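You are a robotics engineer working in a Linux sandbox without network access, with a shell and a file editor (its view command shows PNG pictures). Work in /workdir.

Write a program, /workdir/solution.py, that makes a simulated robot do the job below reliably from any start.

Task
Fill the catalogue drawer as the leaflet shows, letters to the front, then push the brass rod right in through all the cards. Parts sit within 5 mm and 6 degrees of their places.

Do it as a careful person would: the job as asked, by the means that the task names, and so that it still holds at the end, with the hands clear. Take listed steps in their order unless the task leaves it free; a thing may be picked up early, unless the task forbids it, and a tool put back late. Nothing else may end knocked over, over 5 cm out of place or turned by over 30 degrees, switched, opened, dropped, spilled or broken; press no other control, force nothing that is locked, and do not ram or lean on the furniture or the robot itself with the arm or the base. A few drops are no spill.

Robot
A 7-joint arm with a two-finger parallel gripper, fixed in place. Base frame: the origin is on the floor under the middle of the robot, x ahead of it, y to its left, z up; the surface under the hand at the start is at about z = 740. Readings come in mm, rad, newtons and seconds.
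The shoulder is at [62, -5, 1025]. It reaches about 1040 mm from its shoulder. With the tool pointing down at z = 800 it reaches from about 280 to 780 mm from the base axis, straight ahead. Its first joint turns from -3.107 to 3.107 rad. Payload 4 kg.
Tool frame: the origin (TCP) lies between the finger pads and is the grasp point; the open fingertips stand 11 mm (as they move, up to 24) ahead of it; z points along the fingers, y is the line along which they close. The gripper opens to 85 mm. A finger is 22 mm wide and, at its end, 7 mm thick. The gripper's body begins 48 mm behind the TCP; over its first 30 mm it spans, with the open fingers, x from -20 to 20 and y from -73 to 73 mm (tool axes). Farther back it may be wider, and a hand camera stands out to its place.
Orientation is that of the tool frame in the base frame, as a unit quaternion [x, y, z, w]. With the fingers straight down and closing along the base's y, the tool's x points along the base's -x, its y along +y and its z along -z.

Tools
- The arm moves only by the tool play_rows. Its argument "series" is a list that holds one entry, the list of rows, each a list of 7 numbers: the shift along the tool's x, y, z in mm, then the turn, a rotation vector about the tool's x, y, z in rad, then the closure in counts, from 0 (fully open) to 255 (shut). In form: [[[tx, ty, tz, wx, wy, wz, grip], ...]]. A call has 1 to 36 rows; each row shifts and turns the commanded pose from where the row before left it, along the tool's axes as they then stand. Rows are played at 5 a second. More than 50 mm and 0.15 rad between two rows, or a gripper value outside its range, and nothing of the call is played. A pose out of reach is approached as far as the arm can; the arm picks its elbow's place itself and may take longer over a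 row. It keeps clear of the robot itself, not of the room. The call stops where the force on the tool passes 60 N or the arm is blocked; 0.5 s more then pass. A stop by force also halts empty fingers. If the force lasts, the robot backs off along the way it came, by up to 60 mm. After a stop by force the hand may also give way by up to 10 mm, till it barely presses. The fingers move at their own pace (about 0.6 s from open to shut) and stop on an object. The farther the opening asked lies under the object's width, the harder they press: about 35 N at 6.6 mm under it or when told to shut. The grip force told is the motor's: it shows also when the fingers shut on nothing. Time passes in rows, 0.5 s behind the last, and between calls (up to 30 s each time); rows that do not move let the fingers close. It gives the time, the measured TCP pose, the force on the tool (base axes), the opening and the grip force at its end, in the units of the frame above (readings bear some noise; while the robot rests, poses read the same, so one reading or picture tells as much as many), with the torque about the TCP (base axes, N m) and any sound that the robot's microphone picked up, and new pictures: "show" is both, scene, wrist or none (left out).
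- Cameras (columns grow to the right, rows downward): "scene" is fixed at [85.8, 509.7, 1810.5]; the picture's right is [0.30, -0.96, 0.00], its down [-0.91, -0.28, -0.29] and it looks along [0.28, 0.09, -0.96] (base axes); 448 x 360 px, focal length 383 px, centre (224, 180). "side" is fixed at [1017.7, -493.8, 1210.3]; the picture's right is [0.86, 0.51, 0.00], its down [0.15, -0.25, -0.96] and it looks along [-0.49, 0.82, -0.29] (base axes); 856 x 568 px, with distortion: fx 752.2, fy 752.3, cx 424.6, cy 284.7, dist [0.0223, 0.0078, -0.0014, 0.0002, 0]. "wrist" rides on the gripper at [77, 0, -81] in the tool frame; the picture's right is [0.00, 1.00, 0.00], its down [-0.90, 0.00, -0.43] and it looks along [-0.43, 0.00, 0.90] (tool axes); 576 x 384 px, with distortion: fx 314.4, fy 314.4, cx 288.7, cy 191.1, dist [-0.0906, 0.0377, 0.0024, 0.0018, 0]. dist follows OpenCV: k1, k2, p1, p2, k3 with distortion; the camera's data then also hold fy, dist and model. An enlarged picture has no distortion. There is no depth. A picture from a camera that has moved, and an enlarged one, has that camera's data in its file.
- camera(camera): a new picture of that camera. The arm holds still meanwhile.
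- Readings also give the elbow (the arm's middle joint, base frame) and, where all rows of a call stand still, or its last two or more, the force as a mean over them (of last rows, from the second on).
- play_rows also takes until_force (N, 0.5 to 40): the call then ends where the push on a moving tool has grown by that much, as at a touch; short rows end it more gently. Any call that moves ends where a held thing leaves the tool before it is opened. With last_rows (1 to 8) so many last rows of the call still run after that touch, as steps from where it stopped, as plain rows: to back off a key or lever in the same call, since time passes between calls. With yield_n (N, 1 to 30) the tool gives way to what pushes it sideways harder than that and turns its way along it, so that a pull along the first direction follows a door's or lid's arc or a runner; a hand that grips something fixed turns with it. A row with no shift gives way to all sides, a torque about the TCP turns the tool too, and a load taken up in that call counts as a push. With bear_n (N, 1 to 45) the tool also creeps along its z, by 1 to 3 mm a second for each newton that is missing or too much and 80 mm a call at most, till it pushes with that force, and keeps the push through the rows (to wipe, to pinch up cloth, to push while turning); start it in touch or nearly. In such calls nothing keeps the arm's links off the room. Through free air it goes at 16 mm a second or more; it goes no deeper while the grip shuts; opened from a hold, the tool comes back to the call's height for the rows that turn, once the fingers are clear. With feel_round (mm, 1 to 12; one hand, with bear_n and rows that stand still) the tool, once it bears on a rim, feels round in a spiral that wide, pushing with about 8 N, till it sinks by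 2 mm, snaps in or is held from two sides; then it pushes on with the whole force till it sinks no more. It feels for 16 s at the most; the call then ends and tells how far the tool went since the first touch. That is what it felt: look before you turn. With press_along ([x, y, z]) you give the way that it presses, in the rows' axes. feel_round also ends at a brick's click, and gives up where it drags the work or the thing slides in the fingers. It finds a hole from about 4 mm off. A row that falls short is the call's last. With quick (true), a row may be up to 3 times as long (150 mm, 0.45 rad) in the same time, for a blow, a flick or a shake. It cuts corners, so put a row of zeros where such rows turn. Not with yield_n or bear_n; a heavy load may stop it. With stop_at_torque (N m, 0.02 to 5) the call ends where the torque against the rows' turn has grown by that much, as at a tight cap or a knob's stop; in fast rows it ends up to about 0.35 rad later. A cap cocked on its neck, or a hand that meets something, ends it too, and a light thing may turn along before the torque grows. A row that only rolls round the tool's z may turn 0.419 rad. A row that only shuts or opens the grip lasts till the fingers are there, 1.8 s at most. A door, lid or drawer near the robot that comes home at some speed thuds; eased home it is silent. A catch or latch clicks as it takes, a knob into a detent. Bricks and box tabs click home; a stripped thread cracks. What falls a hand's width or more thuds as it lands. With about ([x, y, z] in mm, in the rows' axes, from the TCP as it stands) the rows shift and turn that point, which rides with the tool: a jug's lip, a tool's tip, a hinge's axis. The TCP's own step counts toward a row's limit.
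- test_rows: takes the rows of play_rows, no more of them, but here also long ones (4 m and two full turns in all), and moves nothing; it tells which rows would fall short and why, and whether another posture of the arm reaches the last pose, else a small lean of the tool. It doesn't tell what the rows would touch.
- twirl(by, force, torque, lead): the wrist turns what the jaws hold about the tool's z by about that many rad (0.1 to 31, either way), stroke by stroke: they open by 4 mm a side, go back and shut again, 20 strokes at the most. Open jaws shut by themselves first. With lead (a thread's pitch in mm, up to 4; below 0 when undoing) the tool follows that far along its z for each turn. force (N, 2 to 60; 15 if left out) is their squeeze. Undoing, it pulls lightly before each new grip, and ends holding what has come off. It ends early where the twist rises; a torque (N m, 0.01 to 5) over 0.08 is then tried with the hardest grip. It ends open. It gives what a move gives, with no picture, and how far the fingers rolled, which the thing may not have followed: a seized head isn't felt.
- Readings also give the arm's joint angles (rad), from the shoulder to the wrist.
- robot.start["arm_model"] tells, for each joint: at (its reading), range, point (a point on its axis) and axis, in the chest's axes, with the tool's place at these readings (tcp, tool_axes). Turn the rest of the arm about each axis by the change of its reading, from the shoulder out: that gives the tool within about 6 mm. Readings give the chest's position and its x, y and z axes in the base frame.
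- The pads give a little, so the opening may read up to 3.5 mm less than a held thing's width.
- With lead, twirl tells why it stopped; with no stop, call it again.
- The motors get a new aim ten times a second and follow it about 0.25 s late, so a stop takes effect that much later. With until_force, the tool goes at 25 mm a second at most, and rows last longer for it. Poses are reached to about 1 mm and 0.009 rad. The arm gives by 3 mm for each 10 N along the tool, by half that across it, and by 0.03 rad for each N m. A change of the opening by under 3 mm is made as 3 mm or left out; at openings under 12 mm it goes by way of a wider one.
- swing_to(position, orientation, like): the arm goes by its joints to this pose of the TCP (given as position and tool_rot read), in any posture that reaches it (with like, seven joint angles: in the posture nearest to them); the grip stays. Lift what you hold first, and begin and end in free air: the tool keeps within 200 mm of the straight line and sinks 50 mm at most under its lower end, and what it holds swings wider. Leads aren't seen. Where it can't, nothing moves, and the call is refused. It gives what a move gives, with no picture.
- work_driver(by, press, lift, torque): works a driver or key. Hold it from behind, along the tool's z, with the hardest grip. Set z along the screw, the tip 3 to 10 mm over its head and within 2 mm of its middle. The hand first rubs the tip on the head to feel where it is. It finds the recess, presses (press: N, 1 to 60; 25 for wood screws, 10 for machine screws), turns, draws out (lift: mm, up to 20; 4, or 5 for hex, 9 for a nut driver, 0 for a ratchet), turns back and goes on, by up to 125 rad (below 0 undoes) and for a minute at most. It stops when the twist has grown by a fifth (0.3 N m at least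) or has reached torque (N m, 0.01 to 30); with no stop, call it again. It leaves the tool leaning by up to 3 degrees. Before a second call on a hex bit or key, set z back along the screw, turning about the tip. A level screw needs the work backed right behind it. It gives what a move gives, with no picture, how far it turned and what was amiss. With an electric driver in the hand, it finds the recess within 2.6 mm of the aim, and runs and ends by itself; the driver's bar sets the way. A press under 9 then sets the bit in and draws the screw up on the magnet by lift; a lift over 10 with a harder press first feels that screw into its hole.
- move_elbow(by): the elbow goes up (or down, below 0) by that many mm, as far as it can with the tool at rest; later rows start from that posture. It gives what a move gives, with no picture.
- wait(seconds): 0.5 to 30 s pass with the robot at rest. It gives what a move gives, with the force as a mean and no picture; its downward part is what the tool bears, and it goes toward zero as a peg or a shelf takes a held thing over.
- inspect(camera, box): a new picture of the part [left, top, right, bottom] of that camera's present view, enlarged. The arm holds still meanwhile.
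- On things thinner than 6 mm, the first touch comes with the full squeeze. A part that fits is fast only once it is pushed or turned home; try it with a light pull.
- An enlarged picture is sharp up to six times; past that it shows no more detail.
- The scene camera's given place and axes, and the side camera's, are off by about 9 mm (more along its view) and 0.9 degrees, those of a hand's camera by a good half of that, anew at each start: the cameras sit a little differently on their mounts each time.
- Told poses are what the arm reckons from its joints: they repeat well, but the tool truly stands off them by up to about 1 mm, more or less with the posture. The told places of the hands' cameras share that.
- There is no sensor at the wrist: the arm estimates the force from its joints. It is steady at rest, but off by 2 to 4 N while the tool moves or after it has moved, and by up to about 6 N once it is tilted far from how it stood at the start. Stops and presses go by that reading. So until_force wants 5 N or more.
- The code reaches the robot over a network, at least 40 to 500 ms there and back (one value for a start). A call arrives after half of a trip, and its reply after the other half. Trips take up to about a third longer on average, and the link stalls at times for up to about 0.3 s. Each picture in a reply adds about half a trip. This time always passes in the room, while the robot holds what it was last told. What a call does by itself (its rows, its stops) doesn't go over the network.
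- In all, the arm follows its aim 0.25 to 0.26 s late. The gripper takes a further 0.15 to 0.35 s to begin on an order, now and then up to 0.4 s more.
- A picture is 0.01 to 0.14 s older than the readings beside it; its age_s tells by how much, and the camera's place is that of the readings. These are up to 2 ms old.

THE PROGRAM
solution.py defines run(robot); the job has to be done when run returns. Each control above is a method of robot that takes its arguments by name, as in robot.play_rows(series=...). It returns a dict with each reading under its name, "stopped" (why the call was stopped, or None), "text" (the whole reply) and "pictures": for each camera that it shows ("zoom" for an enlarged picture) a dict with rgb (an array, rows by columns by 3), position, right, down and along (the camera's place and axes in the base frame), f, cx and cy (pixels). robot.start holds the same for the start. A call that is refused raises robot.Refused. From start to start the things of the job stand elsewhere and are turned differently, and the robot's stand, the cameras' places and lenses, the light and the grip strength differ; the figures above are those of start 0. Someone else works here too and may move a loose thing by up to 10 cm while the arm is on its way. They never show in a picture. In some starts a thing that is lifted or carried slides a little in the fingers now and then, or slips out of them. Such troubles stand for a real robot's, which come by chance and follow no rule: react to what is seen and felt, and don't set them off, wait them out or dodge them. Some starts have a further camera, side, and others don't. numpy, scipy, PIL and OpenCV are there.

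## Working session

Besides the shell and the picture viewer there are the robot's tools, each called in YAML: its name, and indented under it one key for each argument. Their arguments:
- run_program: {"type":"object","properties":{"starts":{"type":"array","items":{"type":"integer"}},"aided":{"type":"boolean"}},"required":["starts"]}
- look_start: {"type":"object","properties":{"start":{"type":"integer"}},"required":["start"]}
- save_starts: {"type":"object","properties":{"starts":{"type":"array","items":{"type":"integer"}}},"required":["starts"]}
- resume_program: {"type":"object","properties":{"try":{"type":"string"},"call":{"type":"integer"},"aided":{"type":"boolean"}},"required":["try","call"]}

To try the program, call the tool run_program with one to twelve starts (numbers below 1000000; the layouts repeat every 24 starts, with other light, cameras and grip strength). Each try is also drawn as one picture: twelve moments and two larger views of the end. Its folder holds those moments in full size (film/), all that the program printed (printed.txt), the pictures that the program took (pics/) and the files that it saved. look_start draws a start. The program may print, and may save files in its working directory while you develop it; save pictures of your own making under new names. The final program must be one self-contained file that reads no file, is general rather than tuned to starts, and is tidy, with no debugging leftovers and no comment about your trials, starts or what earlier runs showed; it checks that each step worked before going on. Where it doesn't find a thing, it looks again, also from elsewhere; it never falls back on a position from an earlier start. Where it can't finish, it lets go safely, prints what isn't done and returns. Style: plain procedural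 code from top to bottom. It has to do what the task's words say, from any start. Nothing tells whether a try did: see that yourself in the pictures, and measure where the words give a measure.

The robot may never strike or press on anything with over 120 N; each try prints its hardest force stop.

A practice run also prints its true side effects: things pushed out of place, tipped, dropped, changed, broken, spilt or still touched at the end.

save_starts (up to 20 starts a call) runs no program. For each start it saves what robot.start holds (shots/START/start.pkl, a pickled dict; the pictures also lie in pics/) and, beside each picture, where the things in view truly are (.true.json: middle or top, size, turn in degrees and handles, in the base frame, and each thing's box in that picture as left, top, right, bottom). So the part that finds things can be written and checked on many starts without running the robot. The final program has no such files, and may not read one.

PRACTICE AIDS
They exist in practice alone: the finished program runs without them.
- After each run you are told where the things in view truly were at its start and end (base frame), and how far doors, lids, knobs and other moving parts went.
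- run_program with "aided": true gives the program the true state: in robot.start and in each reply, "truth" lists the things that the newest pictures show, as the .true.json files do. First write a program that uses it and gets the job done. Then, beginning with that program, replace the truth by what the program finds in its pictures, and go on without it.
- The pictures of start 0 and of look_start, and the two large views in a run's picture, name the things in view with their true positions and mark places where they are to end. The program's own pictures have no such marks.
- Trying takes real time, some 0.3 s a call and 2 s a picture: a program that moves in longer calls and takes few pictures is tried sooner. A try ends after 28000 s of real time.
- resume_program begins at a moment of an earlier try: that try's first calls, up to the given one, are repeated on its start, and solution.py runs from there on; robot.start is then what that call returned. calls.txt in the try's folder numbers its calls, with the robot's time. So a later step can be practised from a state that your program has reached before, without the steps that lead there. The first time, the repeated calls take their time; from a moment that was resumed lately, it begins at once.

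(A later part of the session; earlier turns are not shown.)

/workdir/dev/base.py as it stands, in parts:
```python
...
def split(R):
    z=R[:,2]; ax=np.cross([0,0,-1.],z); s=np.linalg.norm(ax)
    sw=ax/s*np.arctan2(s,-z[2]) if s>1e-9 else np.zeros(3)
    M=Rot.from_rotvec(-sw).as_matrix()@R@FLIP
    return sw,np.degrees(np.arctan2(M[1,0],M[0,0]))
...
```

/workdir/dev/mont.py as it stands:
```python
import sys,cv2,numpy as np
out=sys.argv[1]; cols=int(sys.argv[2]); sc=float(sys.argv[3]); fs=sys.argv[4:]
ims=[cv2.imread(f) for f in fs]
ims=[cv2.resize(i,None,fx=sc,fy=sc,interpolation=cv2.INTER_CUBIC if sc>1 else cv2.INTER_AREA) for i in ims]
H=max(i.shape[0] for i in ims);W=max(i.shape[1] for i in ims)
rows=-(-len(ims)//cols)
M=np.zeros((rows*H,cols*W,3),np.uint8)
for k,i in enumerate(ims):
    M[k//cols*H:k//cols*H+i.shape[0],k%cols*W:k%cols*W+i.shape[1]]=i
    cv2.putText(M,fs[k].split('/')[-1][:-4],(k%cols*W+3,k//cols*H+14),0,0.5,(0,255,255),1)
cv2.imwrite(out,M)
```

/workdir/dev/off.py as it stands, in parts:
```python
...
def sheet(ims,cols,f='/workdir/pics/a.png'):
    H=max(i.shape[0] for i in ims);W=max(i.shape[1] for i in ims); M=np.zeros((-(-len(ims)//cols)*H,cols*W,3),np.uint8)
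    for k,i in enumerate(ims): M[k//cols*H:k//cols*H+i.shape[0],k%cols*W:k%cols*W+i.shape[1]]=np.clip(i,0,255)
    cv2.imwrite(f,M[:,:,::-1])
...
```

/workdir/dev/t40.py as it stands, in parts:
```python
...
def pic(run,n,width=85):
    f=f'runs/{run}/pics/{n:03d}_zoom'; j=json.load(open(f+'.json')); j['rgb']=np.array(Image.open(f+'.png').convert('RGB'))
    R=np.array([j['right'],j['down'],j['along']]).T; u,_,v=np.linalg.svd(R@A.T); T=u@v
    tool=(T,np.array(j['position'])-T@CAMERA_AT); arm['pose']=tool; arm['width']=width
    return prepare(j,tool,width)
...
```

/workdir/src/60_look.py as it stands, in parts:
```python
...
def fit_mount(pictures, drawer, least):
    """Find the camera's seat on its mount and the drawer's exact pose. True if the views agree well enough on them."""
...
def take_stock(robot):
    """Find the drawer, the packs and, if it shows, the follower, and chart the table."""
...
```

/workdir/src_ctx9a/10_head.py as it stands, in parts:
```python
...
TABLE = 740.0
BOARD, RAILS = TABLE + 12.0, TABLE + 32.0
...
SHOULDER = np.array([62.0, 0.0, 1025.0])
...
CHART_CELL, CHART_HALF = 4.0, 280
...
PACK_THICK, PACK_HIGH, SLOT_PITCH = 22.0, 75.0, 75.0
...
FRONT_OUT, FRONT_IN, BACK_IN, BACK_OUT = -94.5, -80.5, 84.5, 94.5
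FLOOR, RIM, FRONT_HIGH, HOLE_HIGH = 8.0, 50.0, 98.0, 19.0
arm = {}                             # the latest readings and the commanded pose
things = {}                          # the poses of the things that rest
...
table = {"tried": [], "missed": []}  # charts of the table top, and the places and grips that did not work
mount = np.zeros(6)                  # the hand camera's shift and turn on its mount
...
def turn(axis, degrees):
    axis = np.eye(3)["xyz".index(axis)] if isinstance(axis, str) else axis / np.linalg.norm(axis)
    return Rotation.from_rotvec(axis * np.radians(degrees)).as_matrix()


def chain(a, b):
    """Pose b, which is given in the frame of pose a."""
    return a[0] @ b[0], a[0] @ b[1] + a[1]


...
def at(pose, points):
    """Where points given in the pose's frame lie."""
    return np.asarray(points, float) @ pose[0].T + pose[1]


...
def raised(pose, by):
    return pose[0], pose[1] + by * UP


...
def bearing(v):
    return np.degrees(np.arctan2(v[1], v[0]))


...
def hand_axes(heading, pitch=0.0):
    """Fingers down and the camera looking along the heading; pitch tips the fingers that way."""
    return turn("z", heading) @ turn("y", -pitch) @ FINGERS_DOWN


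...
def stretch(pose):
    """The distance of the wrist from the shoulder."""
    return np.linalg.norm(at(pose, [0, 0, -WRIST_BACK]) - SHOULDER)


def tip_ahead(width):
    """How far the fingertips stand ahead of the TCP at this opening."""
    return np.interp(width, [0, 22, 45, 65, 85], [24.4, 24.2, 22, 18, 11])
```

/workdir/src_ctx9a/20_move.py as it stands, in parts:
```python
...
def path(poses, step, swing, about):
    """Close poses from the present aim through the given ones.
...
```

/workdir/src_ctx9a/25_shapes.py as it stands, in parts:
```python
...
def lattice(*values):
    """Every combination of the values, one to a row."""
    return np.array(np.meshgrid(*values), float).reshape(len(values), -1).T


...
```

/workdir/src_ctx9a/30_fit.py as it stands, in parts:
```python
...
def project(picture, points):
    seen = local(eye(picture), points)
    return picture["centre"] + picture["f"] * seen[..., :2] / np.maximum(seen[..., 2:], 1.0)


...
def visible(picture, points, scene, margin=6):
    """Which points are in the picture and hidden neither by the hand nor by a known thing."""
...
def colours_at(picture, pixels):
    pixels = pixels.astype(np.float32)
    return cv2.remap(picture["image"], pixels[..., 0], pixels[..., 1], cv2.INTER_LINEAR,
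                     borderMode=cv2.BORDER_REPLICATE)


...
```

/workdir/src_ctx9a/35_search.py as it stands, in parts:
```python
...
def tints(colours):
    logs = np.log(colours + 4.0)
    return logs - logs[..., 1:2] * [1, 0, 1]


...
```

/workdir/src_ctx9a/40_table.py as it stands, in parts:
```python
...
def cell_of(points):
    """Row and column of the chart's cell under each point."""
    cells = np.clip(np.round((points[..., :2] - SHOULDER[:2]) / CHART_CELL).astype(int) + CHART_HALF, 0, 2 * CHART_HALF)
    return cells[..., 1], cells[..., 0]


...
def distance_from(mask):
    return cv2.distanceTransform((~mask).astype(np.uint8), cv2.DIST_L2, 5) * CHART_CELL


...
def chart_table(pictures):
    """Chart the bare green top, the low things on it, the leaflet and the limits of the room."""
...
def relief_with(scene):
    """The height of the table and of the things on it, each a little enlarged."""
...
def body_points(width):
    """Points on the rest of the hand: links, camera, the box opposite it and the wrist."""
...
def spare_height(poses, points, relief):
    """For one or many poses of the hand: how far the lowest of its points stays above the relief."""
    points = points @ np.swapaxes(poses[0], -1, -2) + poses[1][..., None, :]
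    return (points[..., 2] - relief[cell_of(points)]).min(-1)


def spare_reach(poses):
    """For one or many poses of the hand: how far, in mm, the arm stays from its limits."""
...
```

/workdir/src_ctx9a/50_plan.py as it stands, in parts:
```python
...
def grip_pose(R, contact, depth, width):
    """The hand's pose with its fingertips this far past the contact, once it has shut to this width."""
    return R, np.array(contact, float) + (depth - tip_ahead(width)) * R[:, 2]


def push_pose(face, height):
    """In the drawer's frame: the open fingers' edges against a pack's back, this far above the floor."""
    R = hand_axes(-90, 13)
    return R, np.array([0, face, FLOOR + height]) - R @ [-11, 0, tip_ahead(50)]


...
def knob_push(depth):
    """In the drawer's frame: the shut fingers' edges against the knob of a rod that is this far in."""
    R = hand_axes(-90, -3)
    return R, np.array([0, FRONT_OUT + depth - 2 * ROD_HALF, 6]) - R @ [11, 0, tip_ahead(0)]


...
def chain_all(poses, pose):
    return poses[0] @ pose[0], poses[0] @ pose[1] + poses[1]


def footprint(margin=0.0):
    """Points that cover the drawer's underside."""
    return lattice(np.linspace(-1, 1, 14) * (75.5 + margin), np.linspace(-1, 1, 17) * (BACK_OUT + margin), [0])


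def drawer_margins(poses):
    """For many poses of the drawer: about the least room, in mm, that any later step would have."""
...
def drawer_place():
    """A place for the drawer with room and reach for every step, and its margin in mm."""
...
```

run_program:
  starts: [130,131,132,133,134,135,136,137,138,139,140,141]
  aided: false

```text
start 130: the program ran to its end; ended at 659 s after 346 calls; force stops 0; side effects: none; picture: runs/040_start130/film.png
truly, at the start (base frame, mm): catalogue drawer middle [715.0, 103.0, 789.0], turned -95.0 degrees; red card pack middle [552.0, -84.0, 797.0], turned -87.0 degrees; yellow card pack middle [479.0, 327.0, 797.0], turned -86.0 degrees; green card pack middle [627.0, -81.0, 797.0], turned -87.0 degrees; blue card pack middle [629.0, 338.0, 797.0], turned -86.0 degrees; pink card pack middle [478.0, -88.0, 797.0], turned -87.0 degrees; grey card pack middle [554.0, 333.0, 797.0], turned -86.0 degrees; follower block middle [486.0, 487.0, 802.0], turned 131.0 degrees; brass rod middle [599.0, -208.0, 768.0], turned -87.0 degrees; card and rod board middle [554.0, -124.0, 756.0], turned -87.0 degrees; card board middle [551.0, 373.0, 755.0], turned -86.0 degrees
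truly, at the end (base frame, mm): catalogue drawer middle [728.0, 119.0, 789.0], turned -94.0 degrees; red card pack middle [658.0, 124.0, 793.0], turned -94.0 degrees; yellow card pack middle [680.0, 122.0, 793.0], turned -94.0 degrees; green card pack middle [703.0, 121.0, 793.0], turned -94.0 degrees; blue card pack middle [725.0, 120.0, 793.0], turned -94.0 degrees; pink card pack middle [747.0, 118.0, 793.0], turned -94.0 degrees; grey card pack middle [769.0, 117.0, 793.0], turned -94.0 degrees; follower block middle [795.0, 113.0, 798.0], turned -94.0 degrees; brass rod middle [713.0, 120.0, 758.0], turned -94.0 degrees; card board middle [551.0, 373.0, 755.0], turned -86.0 degrees; card and rod board middle [554.0, -124.0, 756.0], turned -87.0 degrees; catalogue leaflet middle [964.0, 51.0, 873.0], turned -88.0 degrees
The drawer is filled and the rod is home.

start 131: the program ran to its end; ended at 983 s after 432 calls; force stops 0; side effects: none; picture: runs/040_start131/film.png
truly, at the start (base frame, mm): catalogue drawer middle [486.0, 577.0, 789.0], turned -49.0 degrees; red card pack middle [523.0, 325.0, 797.0], turned -36.0 degrees; yellow card pack middle [176.0, 591.0, 797.0], turned -46.0 degrees; green card pack middle [567.0, 386.0, 797.0], turned -36.0 degrees; blue card pack middle [284.0, 696.0, 797.0], turned -46.0 degrees; pink card pack middle [479.0, 264.0, 797.0], turned -36.0 degrees; grey card pack middle [230.0, 643.0, 797.0], turned -46.0 degrees; follower block middle [45.0, 791.0, 755.0], turned 26.0 degrees; brass rod middle [649.0, 284.0, 768.0], turned -36.0 degrees; card board middle [202.0, 672.0, 755.0], turned -46.0 degrees
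truly, at the end (base frame, mm): catalogue drawer middle [461.0, 570.0, 789.0], turned -41.0 degrees; red card pack middle [415.0, 518.0, 793.0], turned -41.0 degrees; yellow card pack middle [429.0, 535.0, 793.0], turned -41.0 degrees; green card pack middle [444.0, 551.0, 793.0], turned -41.0 degrees; blue card pack middle [458.0, 568.0, 793.0], turned -41.0 degrees; pink card pack middle [472.0, 585.0, 793.0], turned -41.0 degrees; grey card pack middle [488.0, 602.0, 793.0], turned -41.0 degrees; follower block middle [505.0, 621.0, 798.0], turned -41.0 degrees; brass rod middle [451.0, 560.0, 758.0], turned -41.0 degrees; card and rod board middle [556.0, 302.0, 756.0], turned -36.0 degrees; card board middle [202.0, 672.0, 755.0], turned -46.0 degrees; catalogue leaflet middle [684.0, 689.0, 873.0], turned -46.0 degrees
The drawer is filled and the rod is home.

start 132: the program ran to its end; ended at 772 s after 361 calls; force stops 0; side effects: none; picture: runs/040_start132/film.png
truly, at the start (base frame, mm): catalogue drawer middle [390.0, 487.0, 789.0], turned 166.0 degrees; red card pack middle [515.0, 296.0, 797.0], turned -38.0 degrees; yellow card pack middle [152.0, 545.0, 797.0], turned -45.0 degrees; green card pack middle [561.0, 355.0, 797.0], turned -38.0 degrees; blue card pack middle [258.0, 651.0, 797.0], turned -45.0 degrees; pink card pack middle [468.0, 237.0, 797.0], turned -38.0 degrees; grey card pack middle [205.0, 598.0, 797.0], turned -45.0 degrees; follower block middle [96.0, 714.0, 802.0], turned 30.0 degrees; brass rod middle [638.0, 250.0, 768.0], turned -38.0 degrees; card board middle [177.0, 627.0, 755.0], turned -45.0 degrees
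truly, at the end (base frame, mm): catalogue drawer middle [435.0, 511.0, 789.0], turned -50.0 degrees; red card pack middle [381.0, 467.0, 793.0], turned -50.0 degrees; yellow card pack middle [398.0, 481.0, 793.0], turned -50.0 degrees; green card pack middle [416.0, 496.0, 793.0], turned -50.0 degrees; blue card pack middle [433.0, 510.0, 793.0], turned -50.0 degrees; pink card pack middle [450.0, 524.0, 793.0], turned -50.0 degrees; grey card pack middle [467.0, 538.0, 793.0], turned -50.0 degrees; follower block middle [488.0, 553.0, 798.0], turned -50.0 degrees; brass rod middle [424.0, 502.0, 758.0], turned -51.0 degrees; card board middle [177.0, 627.0, 755.0], turned -45.0 degrees; card and rod board middle [547.0, 271.0, 756.0], turned -38.0 degrees; catalogue leaflet middle [594.0, 708.0, 873.0], turned -33.0 degrees
The drawer is filled and the rod is home.

start 133: the program ran to its end; ended at 815 s after 337 calls; force stops 0; side effects: none; picture: runs/040_start133/film.png
truly, at the start (base frame, mm): catalogue drawer middle [447.0, 532.0, 789.0], turned -51.0 degrees; red card pack middle [495.0, 310.0, 797.0], turned -46.0 degrees; yellow card pack middle [124.0, 538.0, 797.0], turned -47.0 degrees; green card pack middle [548.0, 363.0, 797.0], turned -46.0 degrees; blue card pack middle [234.0, 641.0, 797.0], turned -47.0 degrees; pink card pack middle [441.0, 258.0, 797.0], turned -46.0 degrees; grey card pack middle [179.0, 590.0, 797.0], turned -47.0 degrees; follower block middle [124.0, 737.0, 802.0], turned -25.0 degrees; brass rod middle [611.0, 248.0, 768.0], turned -46.0 degrees; card and rod board middle [523.0, 282.0, 756.0], turned -46.0 degrees
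truly, at the end (base frame, mm): catalogue drawer middle [431.0, 525.0, 789.0], turned -52.0 degrees; red card pack middle [375.0, 483.0, 793.0], turned -52.0 degrees; yellow card pack middle [392.0, 497.0, 793.0], turned -52.0 degrees; green card pack middle [410.0, 510.0, 793.0], turned -52.0 degrees; blue card pack middle [427.0, 524.0, 793.0], turned -52.0 degrees; pink card pack middle [445.0, 537.0, 793.0], turned -52.0 degrees; grey card pack middle [463.0, 550.0, 793.0], turned -52.0 degrees; follower block middle [484.0, 567.0, 798.0], turned 127.0 degrees; brass rod middle [419.0, 517.0, 758.0], turned -52.0 degrees; card board middle [152.0, 619.0, 755.0], turned -47.0 degrees; card and rod board middle [523.0, 281.0, 756.0], turned -46.0 degrees; catalogue leaflet middle [666.0, 645.0, 873.0], turned -41.0 degrees
The drawer is filled and the rod is home.

start 134: the program ran to its end; ended at 872 s after 423 calls; force stops 0; side effects: none; picture: runs/040_start134/film.png
truly, at the start (base frame, mm): catalogue drawer middle [476.0, 511.0, 789.0], turned 116.0 degrees; red card pack middle [569.0, 291.0, 797.0], turned -43.0 degrees; yellow card pack middle [209.0, 557.0, 797.0], turned -52.0 degrees; green card pack middle [620.0, 346.0, 797.0], turned -43.0 degrees; blue card pack middle [328.0, 649.0, 797.0], turned -52.0 degrees; pink card pack middle [519.0, 236.0, 797.0], turned -43.0 degrees; grey card pack middle [269.0, 603.0, 797.0], turned -52.0 degrees; follower block middle [127.0, 793.0, 755.0], turned 23.0 degrees; brass rod middle [689.0, 235.0, 768.0], turned -43.0 degrees; card and rod board middle [599.0, 264.0, 756.0], turned -43.0 degrees
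truly, at the end (base frame, mm): catalogue drawer middle [511.0, 511.0, 789.0], turned -54.0 degrees; red card pack middle [454.0, 471.0, 793.0], turned -54.0 degrees; yellow card pack middle [472.0, 484.0, 793.0], turned -54.0 degrees; green card pack middle [491.0, 498.0, 793.0], turned -54.0 degrees; blue card pack middle [509.0, 510.0, 793.0], turned -54.0 degrees; pink card pack middle [526.0, 524.0, 793.0], turned -54.0 degrees; grey card pack middle [545.0, 535.0, 793.0], turned -54.0 degrees; follower block middle [566.0, 551.0, 798.0], turned -54.0 degrees; brass rod middle [499.0, 503.0, 758.0], turned -55.0 degrees; card board middle [244.0, 635.0, 755.0], turned -52.0 degrees; card and rod board middle [598.0, 264.0, 756.0], turned -43.0 degrees; catalogue leaflet middle [720.0, 687.0, 873.0], turned -28.0 degrees
The drawer is filled and the rod is home.

start 135: the program ran to its end; ended at 775 s after 349 calls; force stops 0; side effects: none; picture: runs/040_start135/film.png
truly, at the start (base frame, mm): catalogue drawer middle [341.0, 584.0, 789.0], turned -49.0 degrees; red card pack middle [396.0, 337.0, 797.0], turned -45.0 degrees; yellow card pack middle [27.0, 576.0, 797.0], turned -40.0 degrees; green card pack middle [449.0, 390.0, 797.0], turned -45.0 degrees; blue card pack middle [124.0, 691.0, 797.0], turned -40.0 degrees; pink card pack middle [343.0, 284.0, 797.0], turned -45.0 degrees; grey card pack middle [75.0, 634.0, 797.0], turned -40.0 degrees; follower block middle [-22.0, 749.0, 802.0], turned -77.0 degrees; brass rod middle [513.0, 276.0, 768.0], turned -45.0 degrees; card and rod board middle [424.0, 308.0, 756.0], turned -45.0 degrees; card board middle [45.0, 659.0, 755.0], turned -40.0 degrees
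truly, at the end (base frame, mm): catalogue drawer middle [313.0, 579.0, 789.0], turned -38.0 degrees; red card pack middle [270.0, 524.0, 793.0], turned -38.0 degrees; yellow card pack middle [284.0, 541.0, 793.0], turned -38.0 degrees; green card pack middle [299.0, 560.0, 793.0], turned -38.0 degrees; blue card pack middle [312.0, 578.0, 793.0], turned -38.0 degrees; pink card pack middle [326.0, 595.0, 793.0], turned -38.0 degrees; grey card pack middle [339.0, 613.0, 793.0], turned -38.0 degrees; follower block middle [355.0, 633.0, 798.0], turned 142.0 degrees; brass rod middle [305.0, 567.0, 758.0], turned -38.0 degrees; card and rod board middle [424.0, 308.0, 756.0], turned -45.0 degrees; card board middle [45.0, 659.0, 755.0], turned -40.0 degrees; catalogue leaflet middle [586.0, 648.0, 873.0], turned -46.0 degrees
The drawer is filled and the rod is home.

start 136: the program ran to its end; ended at 649 s after 343 calls; force stops 0; side effects: none; picture: runs/040_start136/film.png
truly, at the start (base frame, mm): catalogue drawer middle [379.0, 581.0, 789.0], turned -43.0 degrees; red card pack middle [469.0, 336.0, 797.0], turned -46.0 degrees; yellow card pack middle [99.0, 599.0, 797.0], turned -47.0 degrees; green card pack middle [523.0, 388.0, 797.0], turned -46.0 degrees; blue card pack middle [210.0, 701.0, 797.0], turned -47.0 degrees; pink card pack middle [414.0, 284.0, 797.0], turned -46.0 degrees; grey card pack middle [154.0, 650.0, 797.0], turned -47.0 degrees; follower block middle [123.0, 813.0, 802.0], turned -108.0 degrees; brass rod middle [585.0, 273.0, 768.0], turned -46.0 degrees
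truly, at the end (base frame, mm): catalogue drawer middle [415.0, 597.0, 789.0], turned -43.0 degrees; red card pack middle [367.0, 547.0, 793.0], turned -43.0 degrees; yellow card pack middle [382.0, 563.0, 793.0], turned -43.0 degrees; green card pack middle [398.0, 580.0, 793.0], turned -43.0 degrees; blue card pack middle [413.0, 596.0, 793.0], turned -43.0 degrees; pink card pack middle [428.0, 612.0, 793.0], turned -43.0 degrees; grey card pack middle [444.0, 628.0, 793.0], turned -43.0 degrees; follower block middle [461.0, 647.0, 798.0], turned 137.0 degrees; brass rod middle [404.0, 587.0, 758.0], turned -43.0 degrees; card and rod board middle [496.0, 307.0, 756.0], turned -46.0 degrees; card board middle [127.0, 680.0, 755.0], turned -47.0 degrees; catalogue leaflet middle [609.0, 758.0, 873.0], turned -61.0 degrees
The drawer is filled and the rod is home.

start 137: the program ran to its end; ended at 400 s after 216 calls; force stops 0; side effects: none; picture: runs/040_start137/film.png
truly, at the start (base frame, mm): catalogue drawer middle [483.0, 568.0, 789.0], turned -52.0 degrees; red card pack middle [537.0, 342.0, 797.0], turned -38.0 degrees; yellow card pack middle [188.0, 568.0, 797.0], turned -41.0 degrees; green card pack middle [584.0, 400.0, 797.0], turned -38.0 degrees; blue card pack middle [285.0, 682.0, 797.0], turned -41.0 degrees; pink card pack middle [491.0, 283.0, 797.0], turned -38.0 degrees; grey card pack middle [236.0, 625.0, 797.0], turned -41.0 degrees; follower block middle [83.0, 803.0, 755.0], turned -109.0 degrees; brass rod middle [661.0, 295.0, 768.0], turned -38.0 degrees; card board middle [206.0, 651.0, 755.0], turned -41.0 degrees
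truly, at the end (base frame, mm): catalogue drawer middle [400.0, 486.0, 789.0], turned -35.0 degrees; red card pack middle [359.0, 430.0, 793.0], turned -35.0 degrees; yellow card pack middle [372.0, 448.0, 793.0], turned -35.0 degrees; green card pack middle [385.0, 465.0, 793.0], turned -35.0 degrees; blue card pack middle [398.0, 483.0, 793.0], turned -35.0 degrees; pink card pack middle [421.0, 517.0, 793.0], turned -35.0 degrees; grey card pack middle [236.0, 625.0, 797.0], turned -41.0 degrees; follower block middle [83.0, 803.0, 755.0], turned -109.0 degrees; brass rod middle [661.0, 295.0, 768.0], turned -38.0 degrees; card and rod board middle [569.0, 317.0, 756.0], turned -38.0 degrees; card board middle [206.0, 651.0, 755.0], turned -41.0 degrees; catalogue leaflet middle [735.0, 696.0, 873.0], turned -31.0 degrees
Stopped: the pink does not slide into its place. Not in place: pink, grey, follower, rod

start 138: the program ran to its end; ended at 623 s after 331 calls; force stops 0; side effects: none; picture: runs/040_start138/film.png
truly, at the start (base frame, mm): catalogue drawer middle [479.0, 578.0, 789.0], turned -39.0 degrees; red card pack middle [543.0, 316.0, 797.0], turned -23.0 degrees; yellow card pack middle [187.0, 581.0, 797.0], turned -45.0 degrees; green card pack middle [572.0, 385.0, 797.0], turned -23.0 degrees; blue card pack middle [293.0, 687.0, 797.0], turned -45.0 degrees; pink card pack middle [514.0, 247.0, 797.0], turned -23.0 degrees; grey card pack middle [240.0, 634.0, 797.0], turned -45.0 degrees; follower block middle [130.0, 734.0, 802.0], turned 33.0 degrees; brass rod middle [674.0, 305.0, 768.0], turned -23.0 degrees; card board middle [212.0, 662.0, 755.0], turned -45.0 degrees
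truly, at the end (base frame, mm): catalogue drawer middle [471.0, 561.0, 789.0], turned -49.0 degrees; red card pack middle [418.0, 516.0, 793.0], turned -49.0 degrees; yellow card pack middle [435.0, 530.0, 793.0], turned -49.0 degrees; green card pack middle [452.0, 544.0, 793.0], turned -49.0 degrees; blue card pack middle [469.0, 558.0, 793.0], turned -49.0 degrees; pink card pack middle [485.0, 573.0, 793.0], turned -49.0 degrees; grey card pack middle [502.0, 588.0, 793.0], turned -49.0 degrees; follower block middle [523.0, 604.0, 798.0], turned 131.0 degrees; brass rod middle [461.0, 551.0, 758.0], turned -49.0 degrees; card board middle [212.0, 662.0, 755.0], turned -45.0 degrees; card and rod board middle [579.0, 301.0, 756.0], turned -23.0 degrees; catalogue leaflet middle [669.0, 712.0, 873.0], turned -43.0 degrees
The drawer is filled and the rod is home.

start 139: the program ran to its end; ended at 1133 s after 455 calls; force stops 0; side effects: none; picture: runs/040_start139/film.png
truly, at the start (base frame, mm): catalogue drawer middle [459.0, 590.0, 789.0], turned -36.0 degrees; red card pack middle [518.0, 361.0, 797.0], turned -40.0 degrees; yellow card pack middle [136.0, 612.0, 797.0], turned -47.0 degrees; green card pack middle [566.0, 419.0, 797.0], turned -40.0 degrees; blue card pack middle [246.0, 714.0, 797.0], turned -47.0 degrees; pink card pack middle [470.0, 303.0, 797.0], turned -40.0 degrees; grey card pack middle [191.0, 663.0, 797.0], turned -47.0 degrees; follower block middle [46.0, 699.0, 802.0], turned 15.0 degrees; brass rod middle [641.0, 312.0, 768.0], turned -40.0 degrees; card board middle [164.0, 692.0, 755.0], turned -47.0 degrees
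truly, at the end (base frame, mm): catalogue drawer middle [450.0, 593.0, 789.0], turned -46.0 degrees; red card pack middle [400.0, 545.0, 793.0], turned -46.0 degrees; yellow card pack middle [416.0, 560.0, 793.0], turned -46.0 degrees; green card pack middle [431.0, 576.0, 793.0], turned -46.0 degrees; blue card pack middle [447.0, 592.0, 793.0], turned -45.0 degrees; pink card pack middle [463.0, 607.0, 793.0], turned -45.0 degrees; grey card pack middle [480.0, 622.0, 793.0], turned -45.0 degrees; follower block middle [499.0, 640.0, 798.0], turned 135.0 degrees; brass rod middle [440.0, 583.0, 758.0], turned -46.0 degrees; card and rod board middle [549.0, 335.0, 756.0], turned -40.0 degrees; card board middle [158.0, 686.0, 755.0], turned -48.0 degrees; catalogue leaflet middle [532.0, 864.0, 873.0], turned -50.0 degrees
The drawer is filled and the rod is home.

start 140: the program ran to its end; ended at 770 s after 348 calls; force stops 0; side effects: none; picture: runs/040_start140/film.png
truly, at the start (base frame, mm): catalogue drawer middle [568.0, 508.0, 789.0], turned -38.0 degrees; red card pack middle [608.0, 266.0, 797.0], turned -45.0 degrees; yellow card pack middle [250.0, 516.0, 797.0], turned -41.0 degrees; green card pack middle [661.0, 319.0, 797.0], turned -45.0 degrees; blue card pack middle [349.0, 629.0, 797.0], turned -41.0 degrees; pink card pack middle [555.0, 213.0, 797.0], turned -45.0 degrees; grey card pack middle [299.0, 573.0, 797.0], turned -41.0 degrees; follower block middle [124.0, 611.0, 802.0], turned -154.0 degrees; brass rod middle [725.0, 206.0, 768.0], turned -45.0 degrees; card board middle [269.0, 599.0, 755.0], turned -41.0 degrees
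truly, at the end (base frame, mm): catalogue drawer middle [571.0, 490.0, 789.0], turned -59.0 degrees; red card pack middle [511.0, 454.0, 793.0], turned -59.0 degrees; yellow card pack middle [530.0, 465.0, 793.0], turned -59.0 degrees; green card pack middle [550.0, 478.0, 793.0], turned -58.0 degrees; blue card pack middle [568.0, 490.0, 793.0], turned -58.0 degrees; pink card pack middle [588.0, 501.0, 793.0], turned -58.0 degrees; grey card pack middle [606.0, 513.0, 793.0], turned -58.0 degrees; follower block middle [628.0, 527.0, 798.0], turned 122.0 degrees; brass rod middle [558.0, 483.0, 758.0], turned -59.0 degrees; card board middle [269.0, 599.0, 755.0], turned -41.0 degrees; card and rod board middle [636.0, 238.0, 756.0], turned -45.0 degrees; catalogue leaflet middle [743.0, 675.0, 873.0], turned -43.0 degrees
The drawer is filled and the rod is home.

start 141: the program ran to its end; ended at 1062 s after 480 calls; force stops 0; side effects: none; picture: runs/040_start141/film.png
truly, at the start (base frame, mm): catalogue drawer middle [336.0, 580.0, 789.0], turned -58.0 degrees; red card pack middle [395.0, 328.0, 797.0], turned -44.0 degrees; yellow card pack middle [33.0, 581.0, 797.0], turned -45.0 degrees; green card pack middle [447.0, 382.0, 797.0], turned -44.0 degrees; blue card pack middle [138.0, 688.0, 797.0], turned -45.0 degrees; pink card pack middle [342.0, 274.0, 797.0], turned -44.0 degrees; grey card pack middle [86.0, 634.0, 797.0], turned -45.0 degrees; follower block middle [-10.0, 734.0, 767.0], turned 45.0 degrees; brass rod middle [513.0, 269.0, 768.0], turned -44.0 degrees; card and rod board middle [423.0, 300.0, 756.0], turned -44.0 degrees
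truly, at the end (base frame, mm): catalogue drawer middle [344.0, 600.0, 789.0], turned -39.0 degrees; red card pack middle [300.0, 546.0, 793.0], turned -39.0 degrees; yellow card pack middle [314.0, 563.0, 793.0], turned -39.0 degrees; green card pack middle [329.0, 583.0, 793.0], turned -39.0 degrees; blue card pack middle [343.0, 600.0, 793.0], turned -39.0 degrees; pink card pack middle [357.0, 617.0, 793.0], turned -39.0 degrees; grey card pack middle [371.0, 634.0, 793.0], turned -39.0 degrees; follower block middle [388.0, 653.0, 798.0], turned 141.0 degrees; brass rod middle [335.0, 589.0, 758.0], turned -39.0 degrees; card and rod board middle [423.0, 300.0, 756.0], turned -44.0 degrees; card board middle [57.0, 662.0, 755.0], turned -45.0 degrees; catalogue leaflet middle [553.0, 737.0, 873.0], turned -52.0 degrees
The drawer is filled and the rod is home.
```

```bash
cd /workdir; tail -48 runs/040_start137/calls.txt | tr '\n' ';'; echo; python dev/mont.py pics/a.png 4 0.62 $(ls runs/040_start137/pics/*_zoom.png | tail -12); cat > dev/t53.py <<'E'
__name__='x'
exec(open('dev/t40.py').read())
run='040_start137'
ns=sorted(int(os.path.basename(f)[:3]) for f in glob.glob(f'runs/{run}/pics/*_zoom.png'))
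for n in ns[-14:]:
    p=pic(run,n); print(n,arm['pose'][1].round(1),arm['pose'][0][:,2].round(2),round(stretch(arm['pose'])))
E
python dev/t53.py
```

```text
169 325.4 s inspect;170 326.2 s play_rows;171 326.3 s inspect;172 327.1 s play_rows;173 329.5 s play_rows;174 331.0 s play_rows;175 332.2 s play_rows;176 335.7 s play_rows;177 335.8 s inspect;178 338.1 s play_rows;179 342.6 s play_rows;180 342.7 s inspect;181 344.9 s play_rows;182 346.3 s play_rows;183 347.4 s play_rows;184 348.3 s play_rows;185 349.6 s play_rows;186 354.8 s swing_to;187 355.6 s play_rows;188 355.7 s inspect;189 358.6 s play_rows;190 359.7 s play_rows;191 360.8 s swing_to;192 362.3 s play_rows;193 363.4 s play_rows;194 364.7 s play_rows;195 364.7 s inspect;196 366.9 s play_rows;197 368.8 s play_rows;198 370.4 s swing_to;199 371.8 s play_rows;200 373.0 s play_rows;201 374.2 s play_rows;202 374.3 s inspect;203 376.4 s play_rows;204 378.3 s play_rows;205 379.4 s swing_to;206 381.6 s play_rows;207 382.8 s play_rows;208 384.0 s play_rows;209 384.1 s inspect;210 386.3 s play_rows;211 387.6 s play_rows;212 388.5 s swing_to;213 390.0 s play_rows;214 391.4 s play_rows;215 398.4 s play_rows;216 399.6 s play_rows;
164 [299.2 671.9 909. ] [-0.13  0.12 -0.98] 719
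166 [288.3 680.5 868.9] [-0.13  0.12 -0.98] 713
172 [413.1 496.9 932.2] [-0.14  0.09 -0.99] 648
176 [413.2 495.6 842.3] [-0.15  0.11 -0.98] 621
184 [415.3 504.6 922.7] [ 0.03  0.05 -1.  ] 631
193 [405.1 491.  922.6] [ 0.04  0.05 -1.  ] 616
198 [492.8 282.2 906.9] [-0.  0. -1.] 549
200 [491.9 282.1 871.3] [-0.  0. -1.] 537
206 [422.9 515.7 933.7] [ 0. -0. -1.] 666
210 [421.5 516.1 843.6] [ 0. -0. -1.] 643
218 [427.6 522.8 922.8] [ 0.03  0.05 -1.  ] 653
226 [417.5 508.  922.7] [ 0.03  0.06 -1.  ] 635
233 [417.6 508.3 923.1] [ 0.04  0.05 -1.  ] 636
241 [417.3 508.  921.9] [ 0.03  0.05 -1.  ] 635
```

View /workdir/pics/a.png

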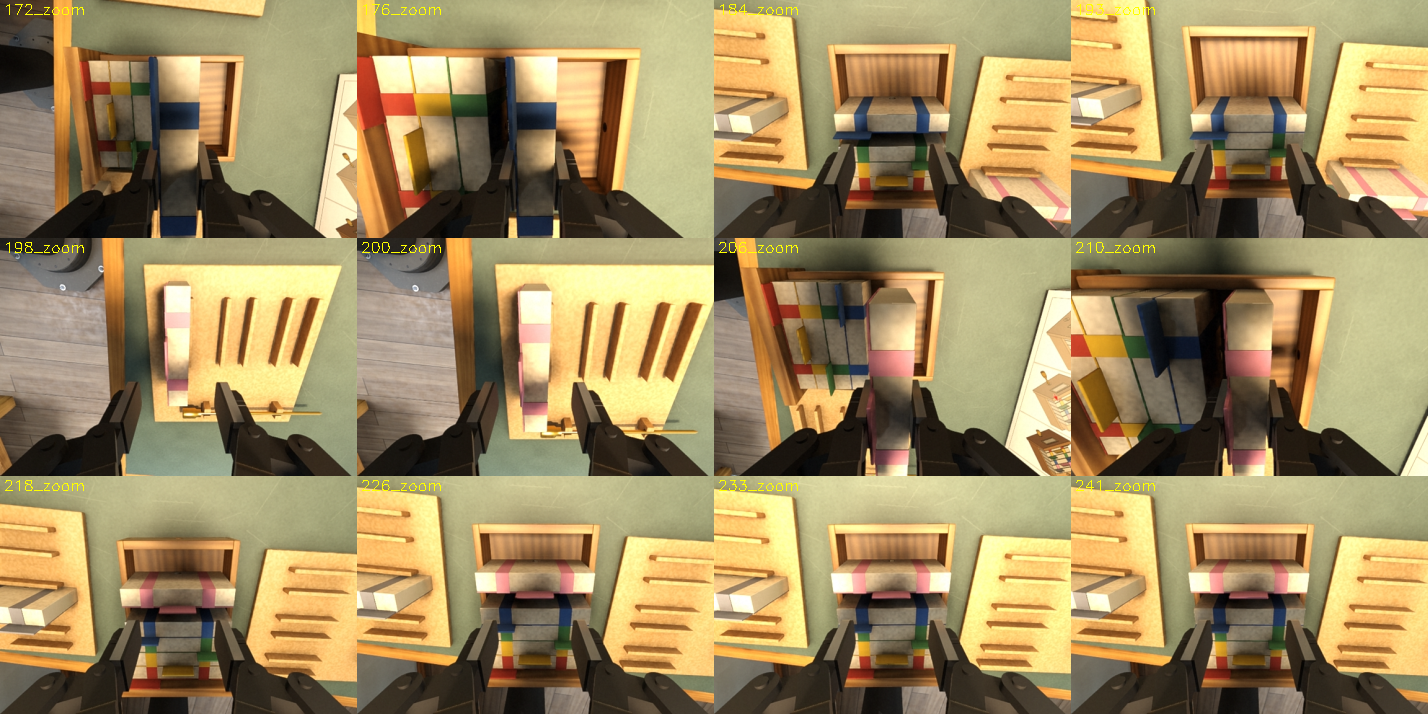

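```bash
cd /workdir && cat > dev/t53.py <<'E'
__name__='x'
exec(open('dev/t40.py').read())
run='040_start137'
ns=sorted(int(os.path.basename(f)[:3]) for f in glob.glob(f'runs/{run}/pics/*_zoom.png'))
P=[pic(run,n) for n in ns[:8]]
print(fit_mount(P,(turn('z',-52),np.array([483,568,TABLE])),0.7),mount.round(3))
for n,c,y in (('red',(537,342),-38),('yellow',(188,568),-41),('green',(584,400),-38),('blue',(285,682),-41),('pink',(491,283),-38),('grey',(236,625),-41)): things[n]=(turn('z',y),np.array([*c,BOARD]))
table['bearing']=50; chart_table(P); goal,m=drawer_place(); print('goal',goal[1].round(),round(bearing(goal[0][:,0])),m)
for n in ns[8:22]:
    p=pic(run,n); print(n,arm['pose'][1].round(0),end='; ')
D=(turn('z',-35),np.array([400,486,TABLE])); print('\nmargin now',drawer_margins((D[0][None],D[1][None])))
for lift in (0,45,90):
    h=chain(D,raised(push_pose(52.5,10),lift)); print(lift,round(stretch(h)),spare_reach(h).round())
for p in (13,8,4,0):
    R=hand_axes(-90,p); h=(R,np.array([0,52.5,FLOOR+10])-R@[-11,0,tip_ahead(50)]); print('pitch',p,round(stretch(chain(D,h))),round(stretch(chain(D,raised(h,90)))))
h=chain(D,grip_pose(hand_axes(0),(0,74.5+12.5,FLOOR+44),0,0)); print('high',stretch(h),stretch(raised(h,50)))
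E
python dev/t53.py; python dev/mont.py pics/a.png 6 0.42 $(ls runs/040_start137/pics/*_zoom.png | sed -n 8,25p)
```

```text
True [ 1.306e+00  1.381e+00  5.930e-01 -0.000e+00  2.000e-03 -1.000e-03]
goal [398. 487. 740.] -35 -28.030120300004395
34 [515. 505. 905.]; 36 [515. 505. 830.]; 52 [373. 447. 931.]; 58 [539. 341. 905.]; 60 [539. 341. 868.]; 67 [381. 460. 931.]; 71 [382. 459. 840.]; 80 [386. 467. 922.]; 89 [367. 437. 922.]; 94 [189. 568. 907.]; 96 [190. 568. 871.]; 103 [384. 462. 935.]; 106 [385. 462. 844.]; 115 [388. 470. 922.]; 
margin now [-28.029965]
0 731 -9.0
45 736 -14.0
90 743 -21.0
pitch 13 731 743
pitch 8 704 717
pitch 4 681 695
pitch 0 659 673
high 686.4355474827422 695.5456569111276
```

View /workdir/pics/a.png

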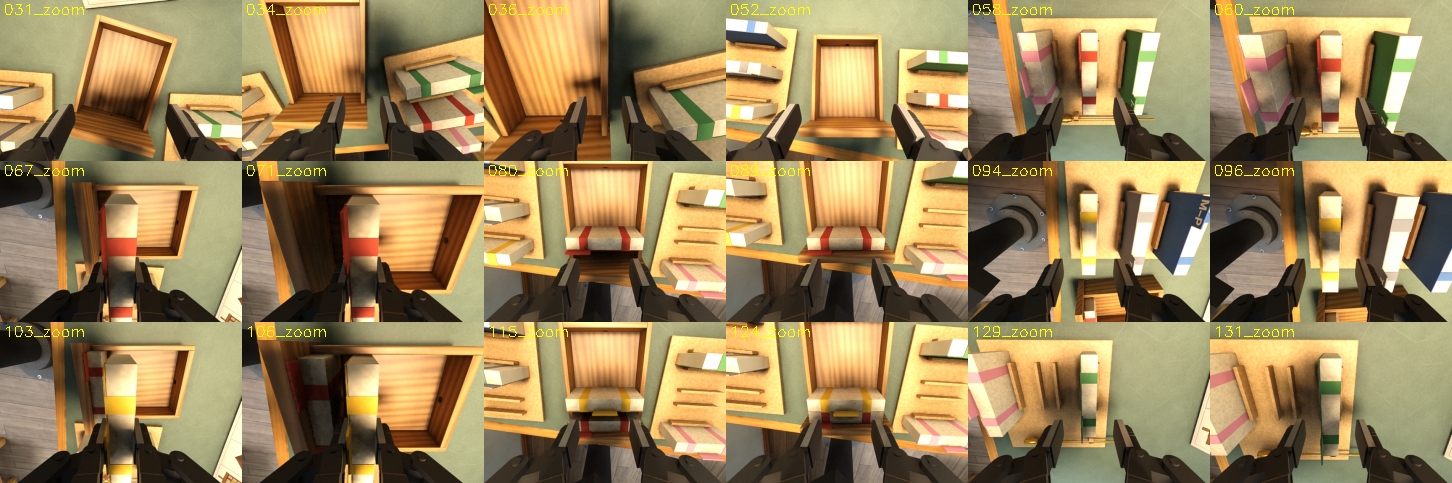

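```bash
cd /workdir && grep -n "#dbg" src/70_job.py | cut -c1-170 | head -12; grep -h -m1 "drawer goal\|drawer place\|margin" runs/036_start9[4-6]/log.txt | cut -c1-200; cat >> dev/t53.py <<'E'
def comps(pose):
    poses=(pose[0][None],pose[1][None])
    def least(chart, points): return chart[cell_of(points @ np.swapaxes(poses[0], 1, 2) + poses[1][:, None])].min(1)
    lane = lattice([0], np.arange(FRONT_OUT - 250, FRONT_OUT, 10), [0])
    push = chain_all(poses, push_pose(FRONT_IN + 5 * PACK_THICK + 22, 10))
    room, aside = distance_from(~table["free"]) - 3 * distance_from(table["free"]), distance_from(table["clutter"])
    return np.array([least(room, footprint()), least(aside, footprint()) - 20, least(aside, lane) - 28, spare_reach(push), spare_reach(chain_all(poses, knob_push(50))) - 15, spare_height(push, body_points(50), relief_with({})) / 2.5]).ravel().round()
print(comps(goal))
im=np.zeros(table['free'].shape+(3,),np.uint8); im[table['free']]=(60,130,60); im[table['clutter']]=(200,160,80)
im[cell_of(at(goal,footprint()))]=(255,0,0); im[cell_of(SHOULDER)]=255
im=cv2.resize(im[260:540,220:520][::-1],None,fx=2,fy=2,interpolation=cv2.INTER_NEAREST)
sheet([im,np.array(Image.open(f'runs/{run}/pics/000_scene.png').convert('RGB').resize((697,560)))],2)
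E
python dev/t53.py | tail -1
```

```text
25:        log('  took', name, arm['width'], rel(goal, arm['pose']))  #dbg
29:    log('  NOT taken', name, arm['width'])  #dbg
66:        log('drawer margins', r1(present), r1(margin), r1(radius(goal[1])))  #dbg
102:    log('  set down' if kept else 'ODD dropped', name, r1(arm['pose'][1]), arm['reply']['time'])  #dbg
116:    overlay(picture, {**things, **picture['carried']}, name + '_hover', 1)  #dbg
128:        sweep = globals().get('SWEEP', lambda s: s)(sweep)  #dbg
144:            log('  lowered', name, height < RIM - 12, rel(things['drawer'], chain(arm['pose'], held[name])), r1(arm['force']))  #dbg
162:    overlay(picture, things, name + '_in', 1)  #dbg
163:    log('  stands', name, there, rel(chain(things['drawer'], place_in_drawer(name)), things[name]))  #dbg
224:    log('ODD shove', name, _, start and (r1(start[1], 0), r1(start[0][:, 2]), r1(shift, 0)))  #dbg
283:    log('slide back', far)  #dbg
302:        overlay(picture, {**things, **picture['carried']}, 'rod_high', 1)  #dbg
[8] drawer margins -11.7 21.0 528.0
[8] drawer margins -38.5 19.8 560.0
[8] drawer margins -254.8 -0.9 584.0
[ 62.  42. -28.  -8.  37.  22.]
```

View /workdir/pics/a.png

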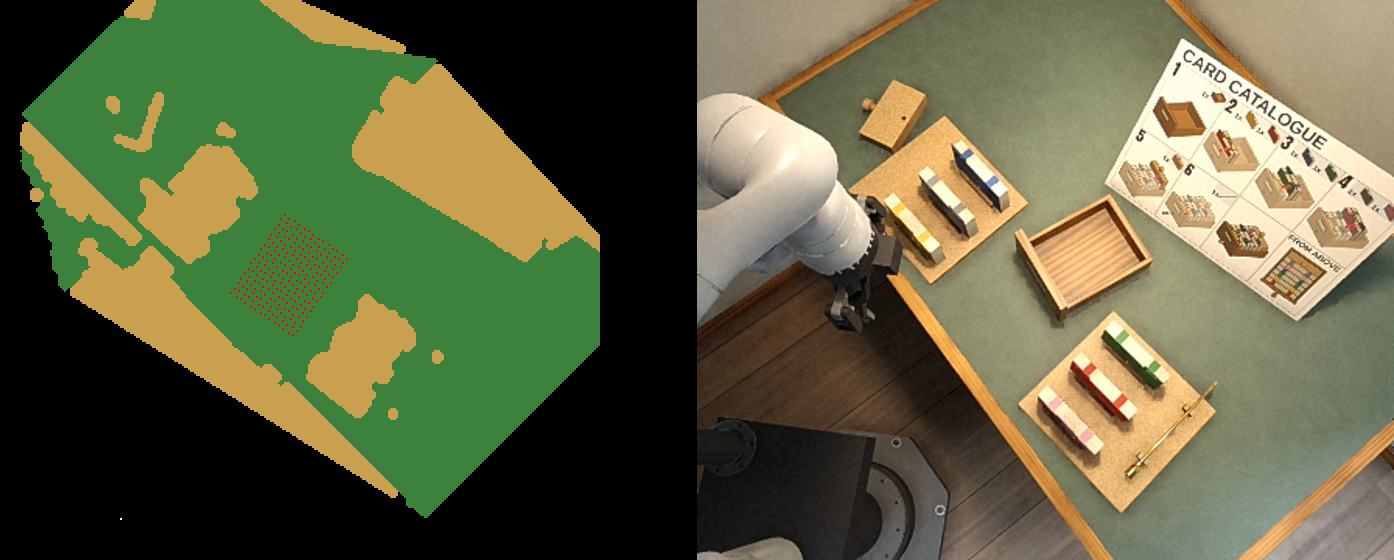

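```bash
cd /workdir; cat > dev/t54.py <<'E'
exec(open('dev/t53.py').read().split("for n in ns[8:22]")[0])
steps = CHART_CELL * np.arange(-CHART_HALF, CHART_HALF + 1)
cells = lattice(SHOULDER[0] + steps, SHOULDER[1] + steps, [TABLE]); shape = (len(steps), len(steps)); warmth = np.full(shape, np.inf); col=np.zeros(shape+(3,))
for picture in P:
    c=colours_at(picture, project(picture, cells).reshape(*shape, 2)); tint = tints(c)
    shown = visible(picture, cells, things).reshape(shape); w=tint @ [1, 0, 0.35] + (tint[..., 1] > 5.48)
    b=shown&(w<warmth); col[b]=c[b]; warmth[b]=w[b]
rd = warmth[cell_of(at(things["drawer"], lattice([-95, -88, 88, 95], range(-90, 90, 10), [0])))]
t=np.percentile(np.minimum(rd, 9), 35); print('thr',t,np.percentile(rd[np.isfinite(rd)],[10,35,60,90]))
crop=lambda im:cv2.resize(np.uint8(np.clip(im,0,255))[260:540,220:520][::-1],None,fx=1.8,fy=1.8,interpolation=cv2.INTER_NEAREST)
g=(warmth<t+.075)[...,None]*np.array([0,200,0])+(np.isfinite(warmth)&(warmth>=t+.075))[...,None]*np.clip((warmth[...,None]-t)*800,0,255)
for q in ((600,300),(560,240),(150,640),(215,700),(83,803),(400,380),(480,700),(0,520),(200,330)): k=cell_of(np.array([*q,0.])); print(q,col[k].round(),warmth[k].round(2))
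sheet([crop(col),crop(np.nan_to_num(g)),cv2.resize(P[3]['image'],None,fx=.93,fy=.93)],3)
E
python dev/t54.py
```

```text
True [ 1.306e+00  1.381e+00  5.930e-01 -0.000e+00  2.000e-03 -1.000e-03]
goal [398. 487. 740.] -35 -28.030120300004395
thr -0.08929270148277282 [-0.09672814 -0.0892927  -0.08543752 -0.07788217]
(600, 300) [134.  99.  58.] 0.11
(560, 240) [254. 214. 131.] 0.0
(150, 640) [234. 172.  94.] 0.1
(215, 700) [254. 190. 103.] 0.08
(83, 803) [255. 227. 129.] -0.08
(400, 380) [159. 159. 117.] -0.11
(480, 700) [203. 201. 147.] -0.1
(0, 520) [60. 58. 51.] -0.02
(200, 330) [69. 59. 51.] 0.1
```

View /workdir/pics/a.png

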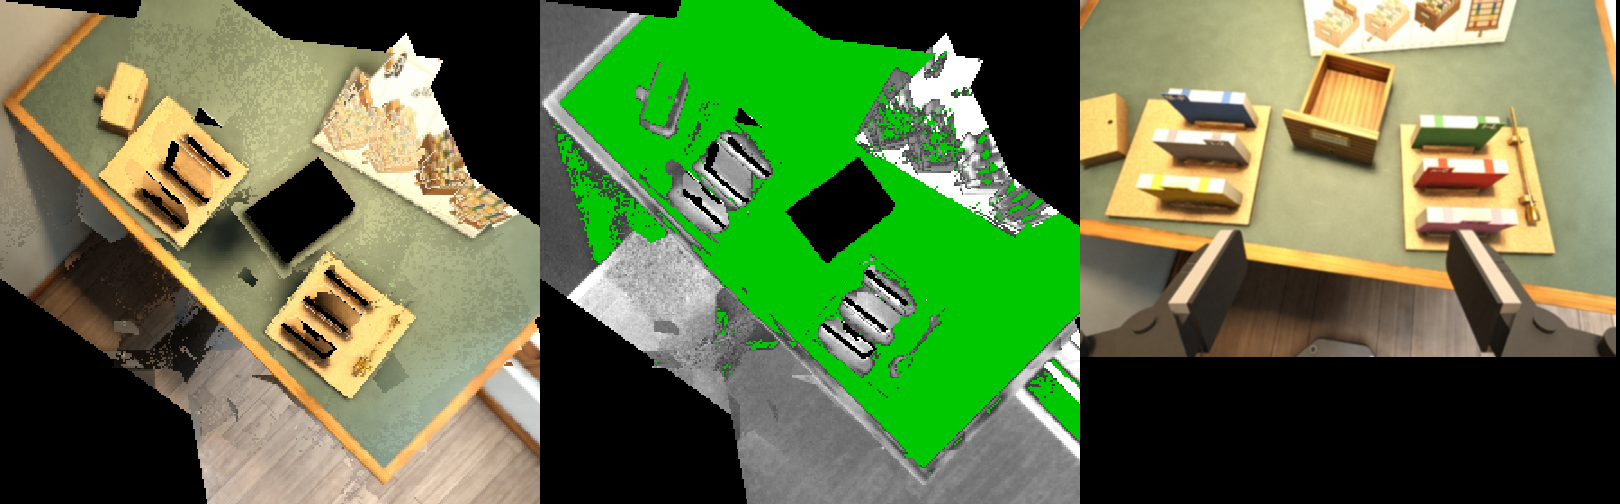

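```bash
cd /workdir && cp -r src src_ctx9b && cat > dev/t55.py <<'E'
import os; os.environ['OMP_NUM_THREADS']=os.environ['OPENBLAS_NUM_THREADS']='1'
__name__='x'
exec(open('dev/t40.py').read())
cv2.setNumThreads(1)
out={}
for d in sorted(glob.glob('runs/039*')+glob.glob('runs/040*'))[int(sys.argv[1])::2]:
    run=d[5:]; ns=iter(sorted(int(os.path.basename(f)[:3]) for f in glob.glob(d+'/pics/*_zoom.png')))
    things.clear(); table.clear(); table['bearing']=0; mount[:]=0; got=[]
    look_at=lambda robot,target,views,distance:[pic(run,next(ns)) for _ in views]
    def chart_table(P): got.append(P); raise Trouble
    try: take_stock(None)
    except Trouble: pass
    if got: out[run]=([{**p,'image':p['image'].astype(np.float16)} for p in got[0]],dict(things),mount.copy())
    print(run,len(things),flush=True)
pickle.dump(out,open(f'/tmp/stock{sys.argv[1]}.pkl','wb'))
E
(python dev/t55.py 0 > /tmp/s0.txt 2>&1 &  python dev/t55.py 1 > /tmp/s1.txt 2>&1; wait); cat /tmp/s0.txt /tmp/s1.txt | tr '\n' ';'
```

```text
Still running in the background as job /tmp/bash_jobs.1000/0a9d5b02d701 (pid 14053).
```

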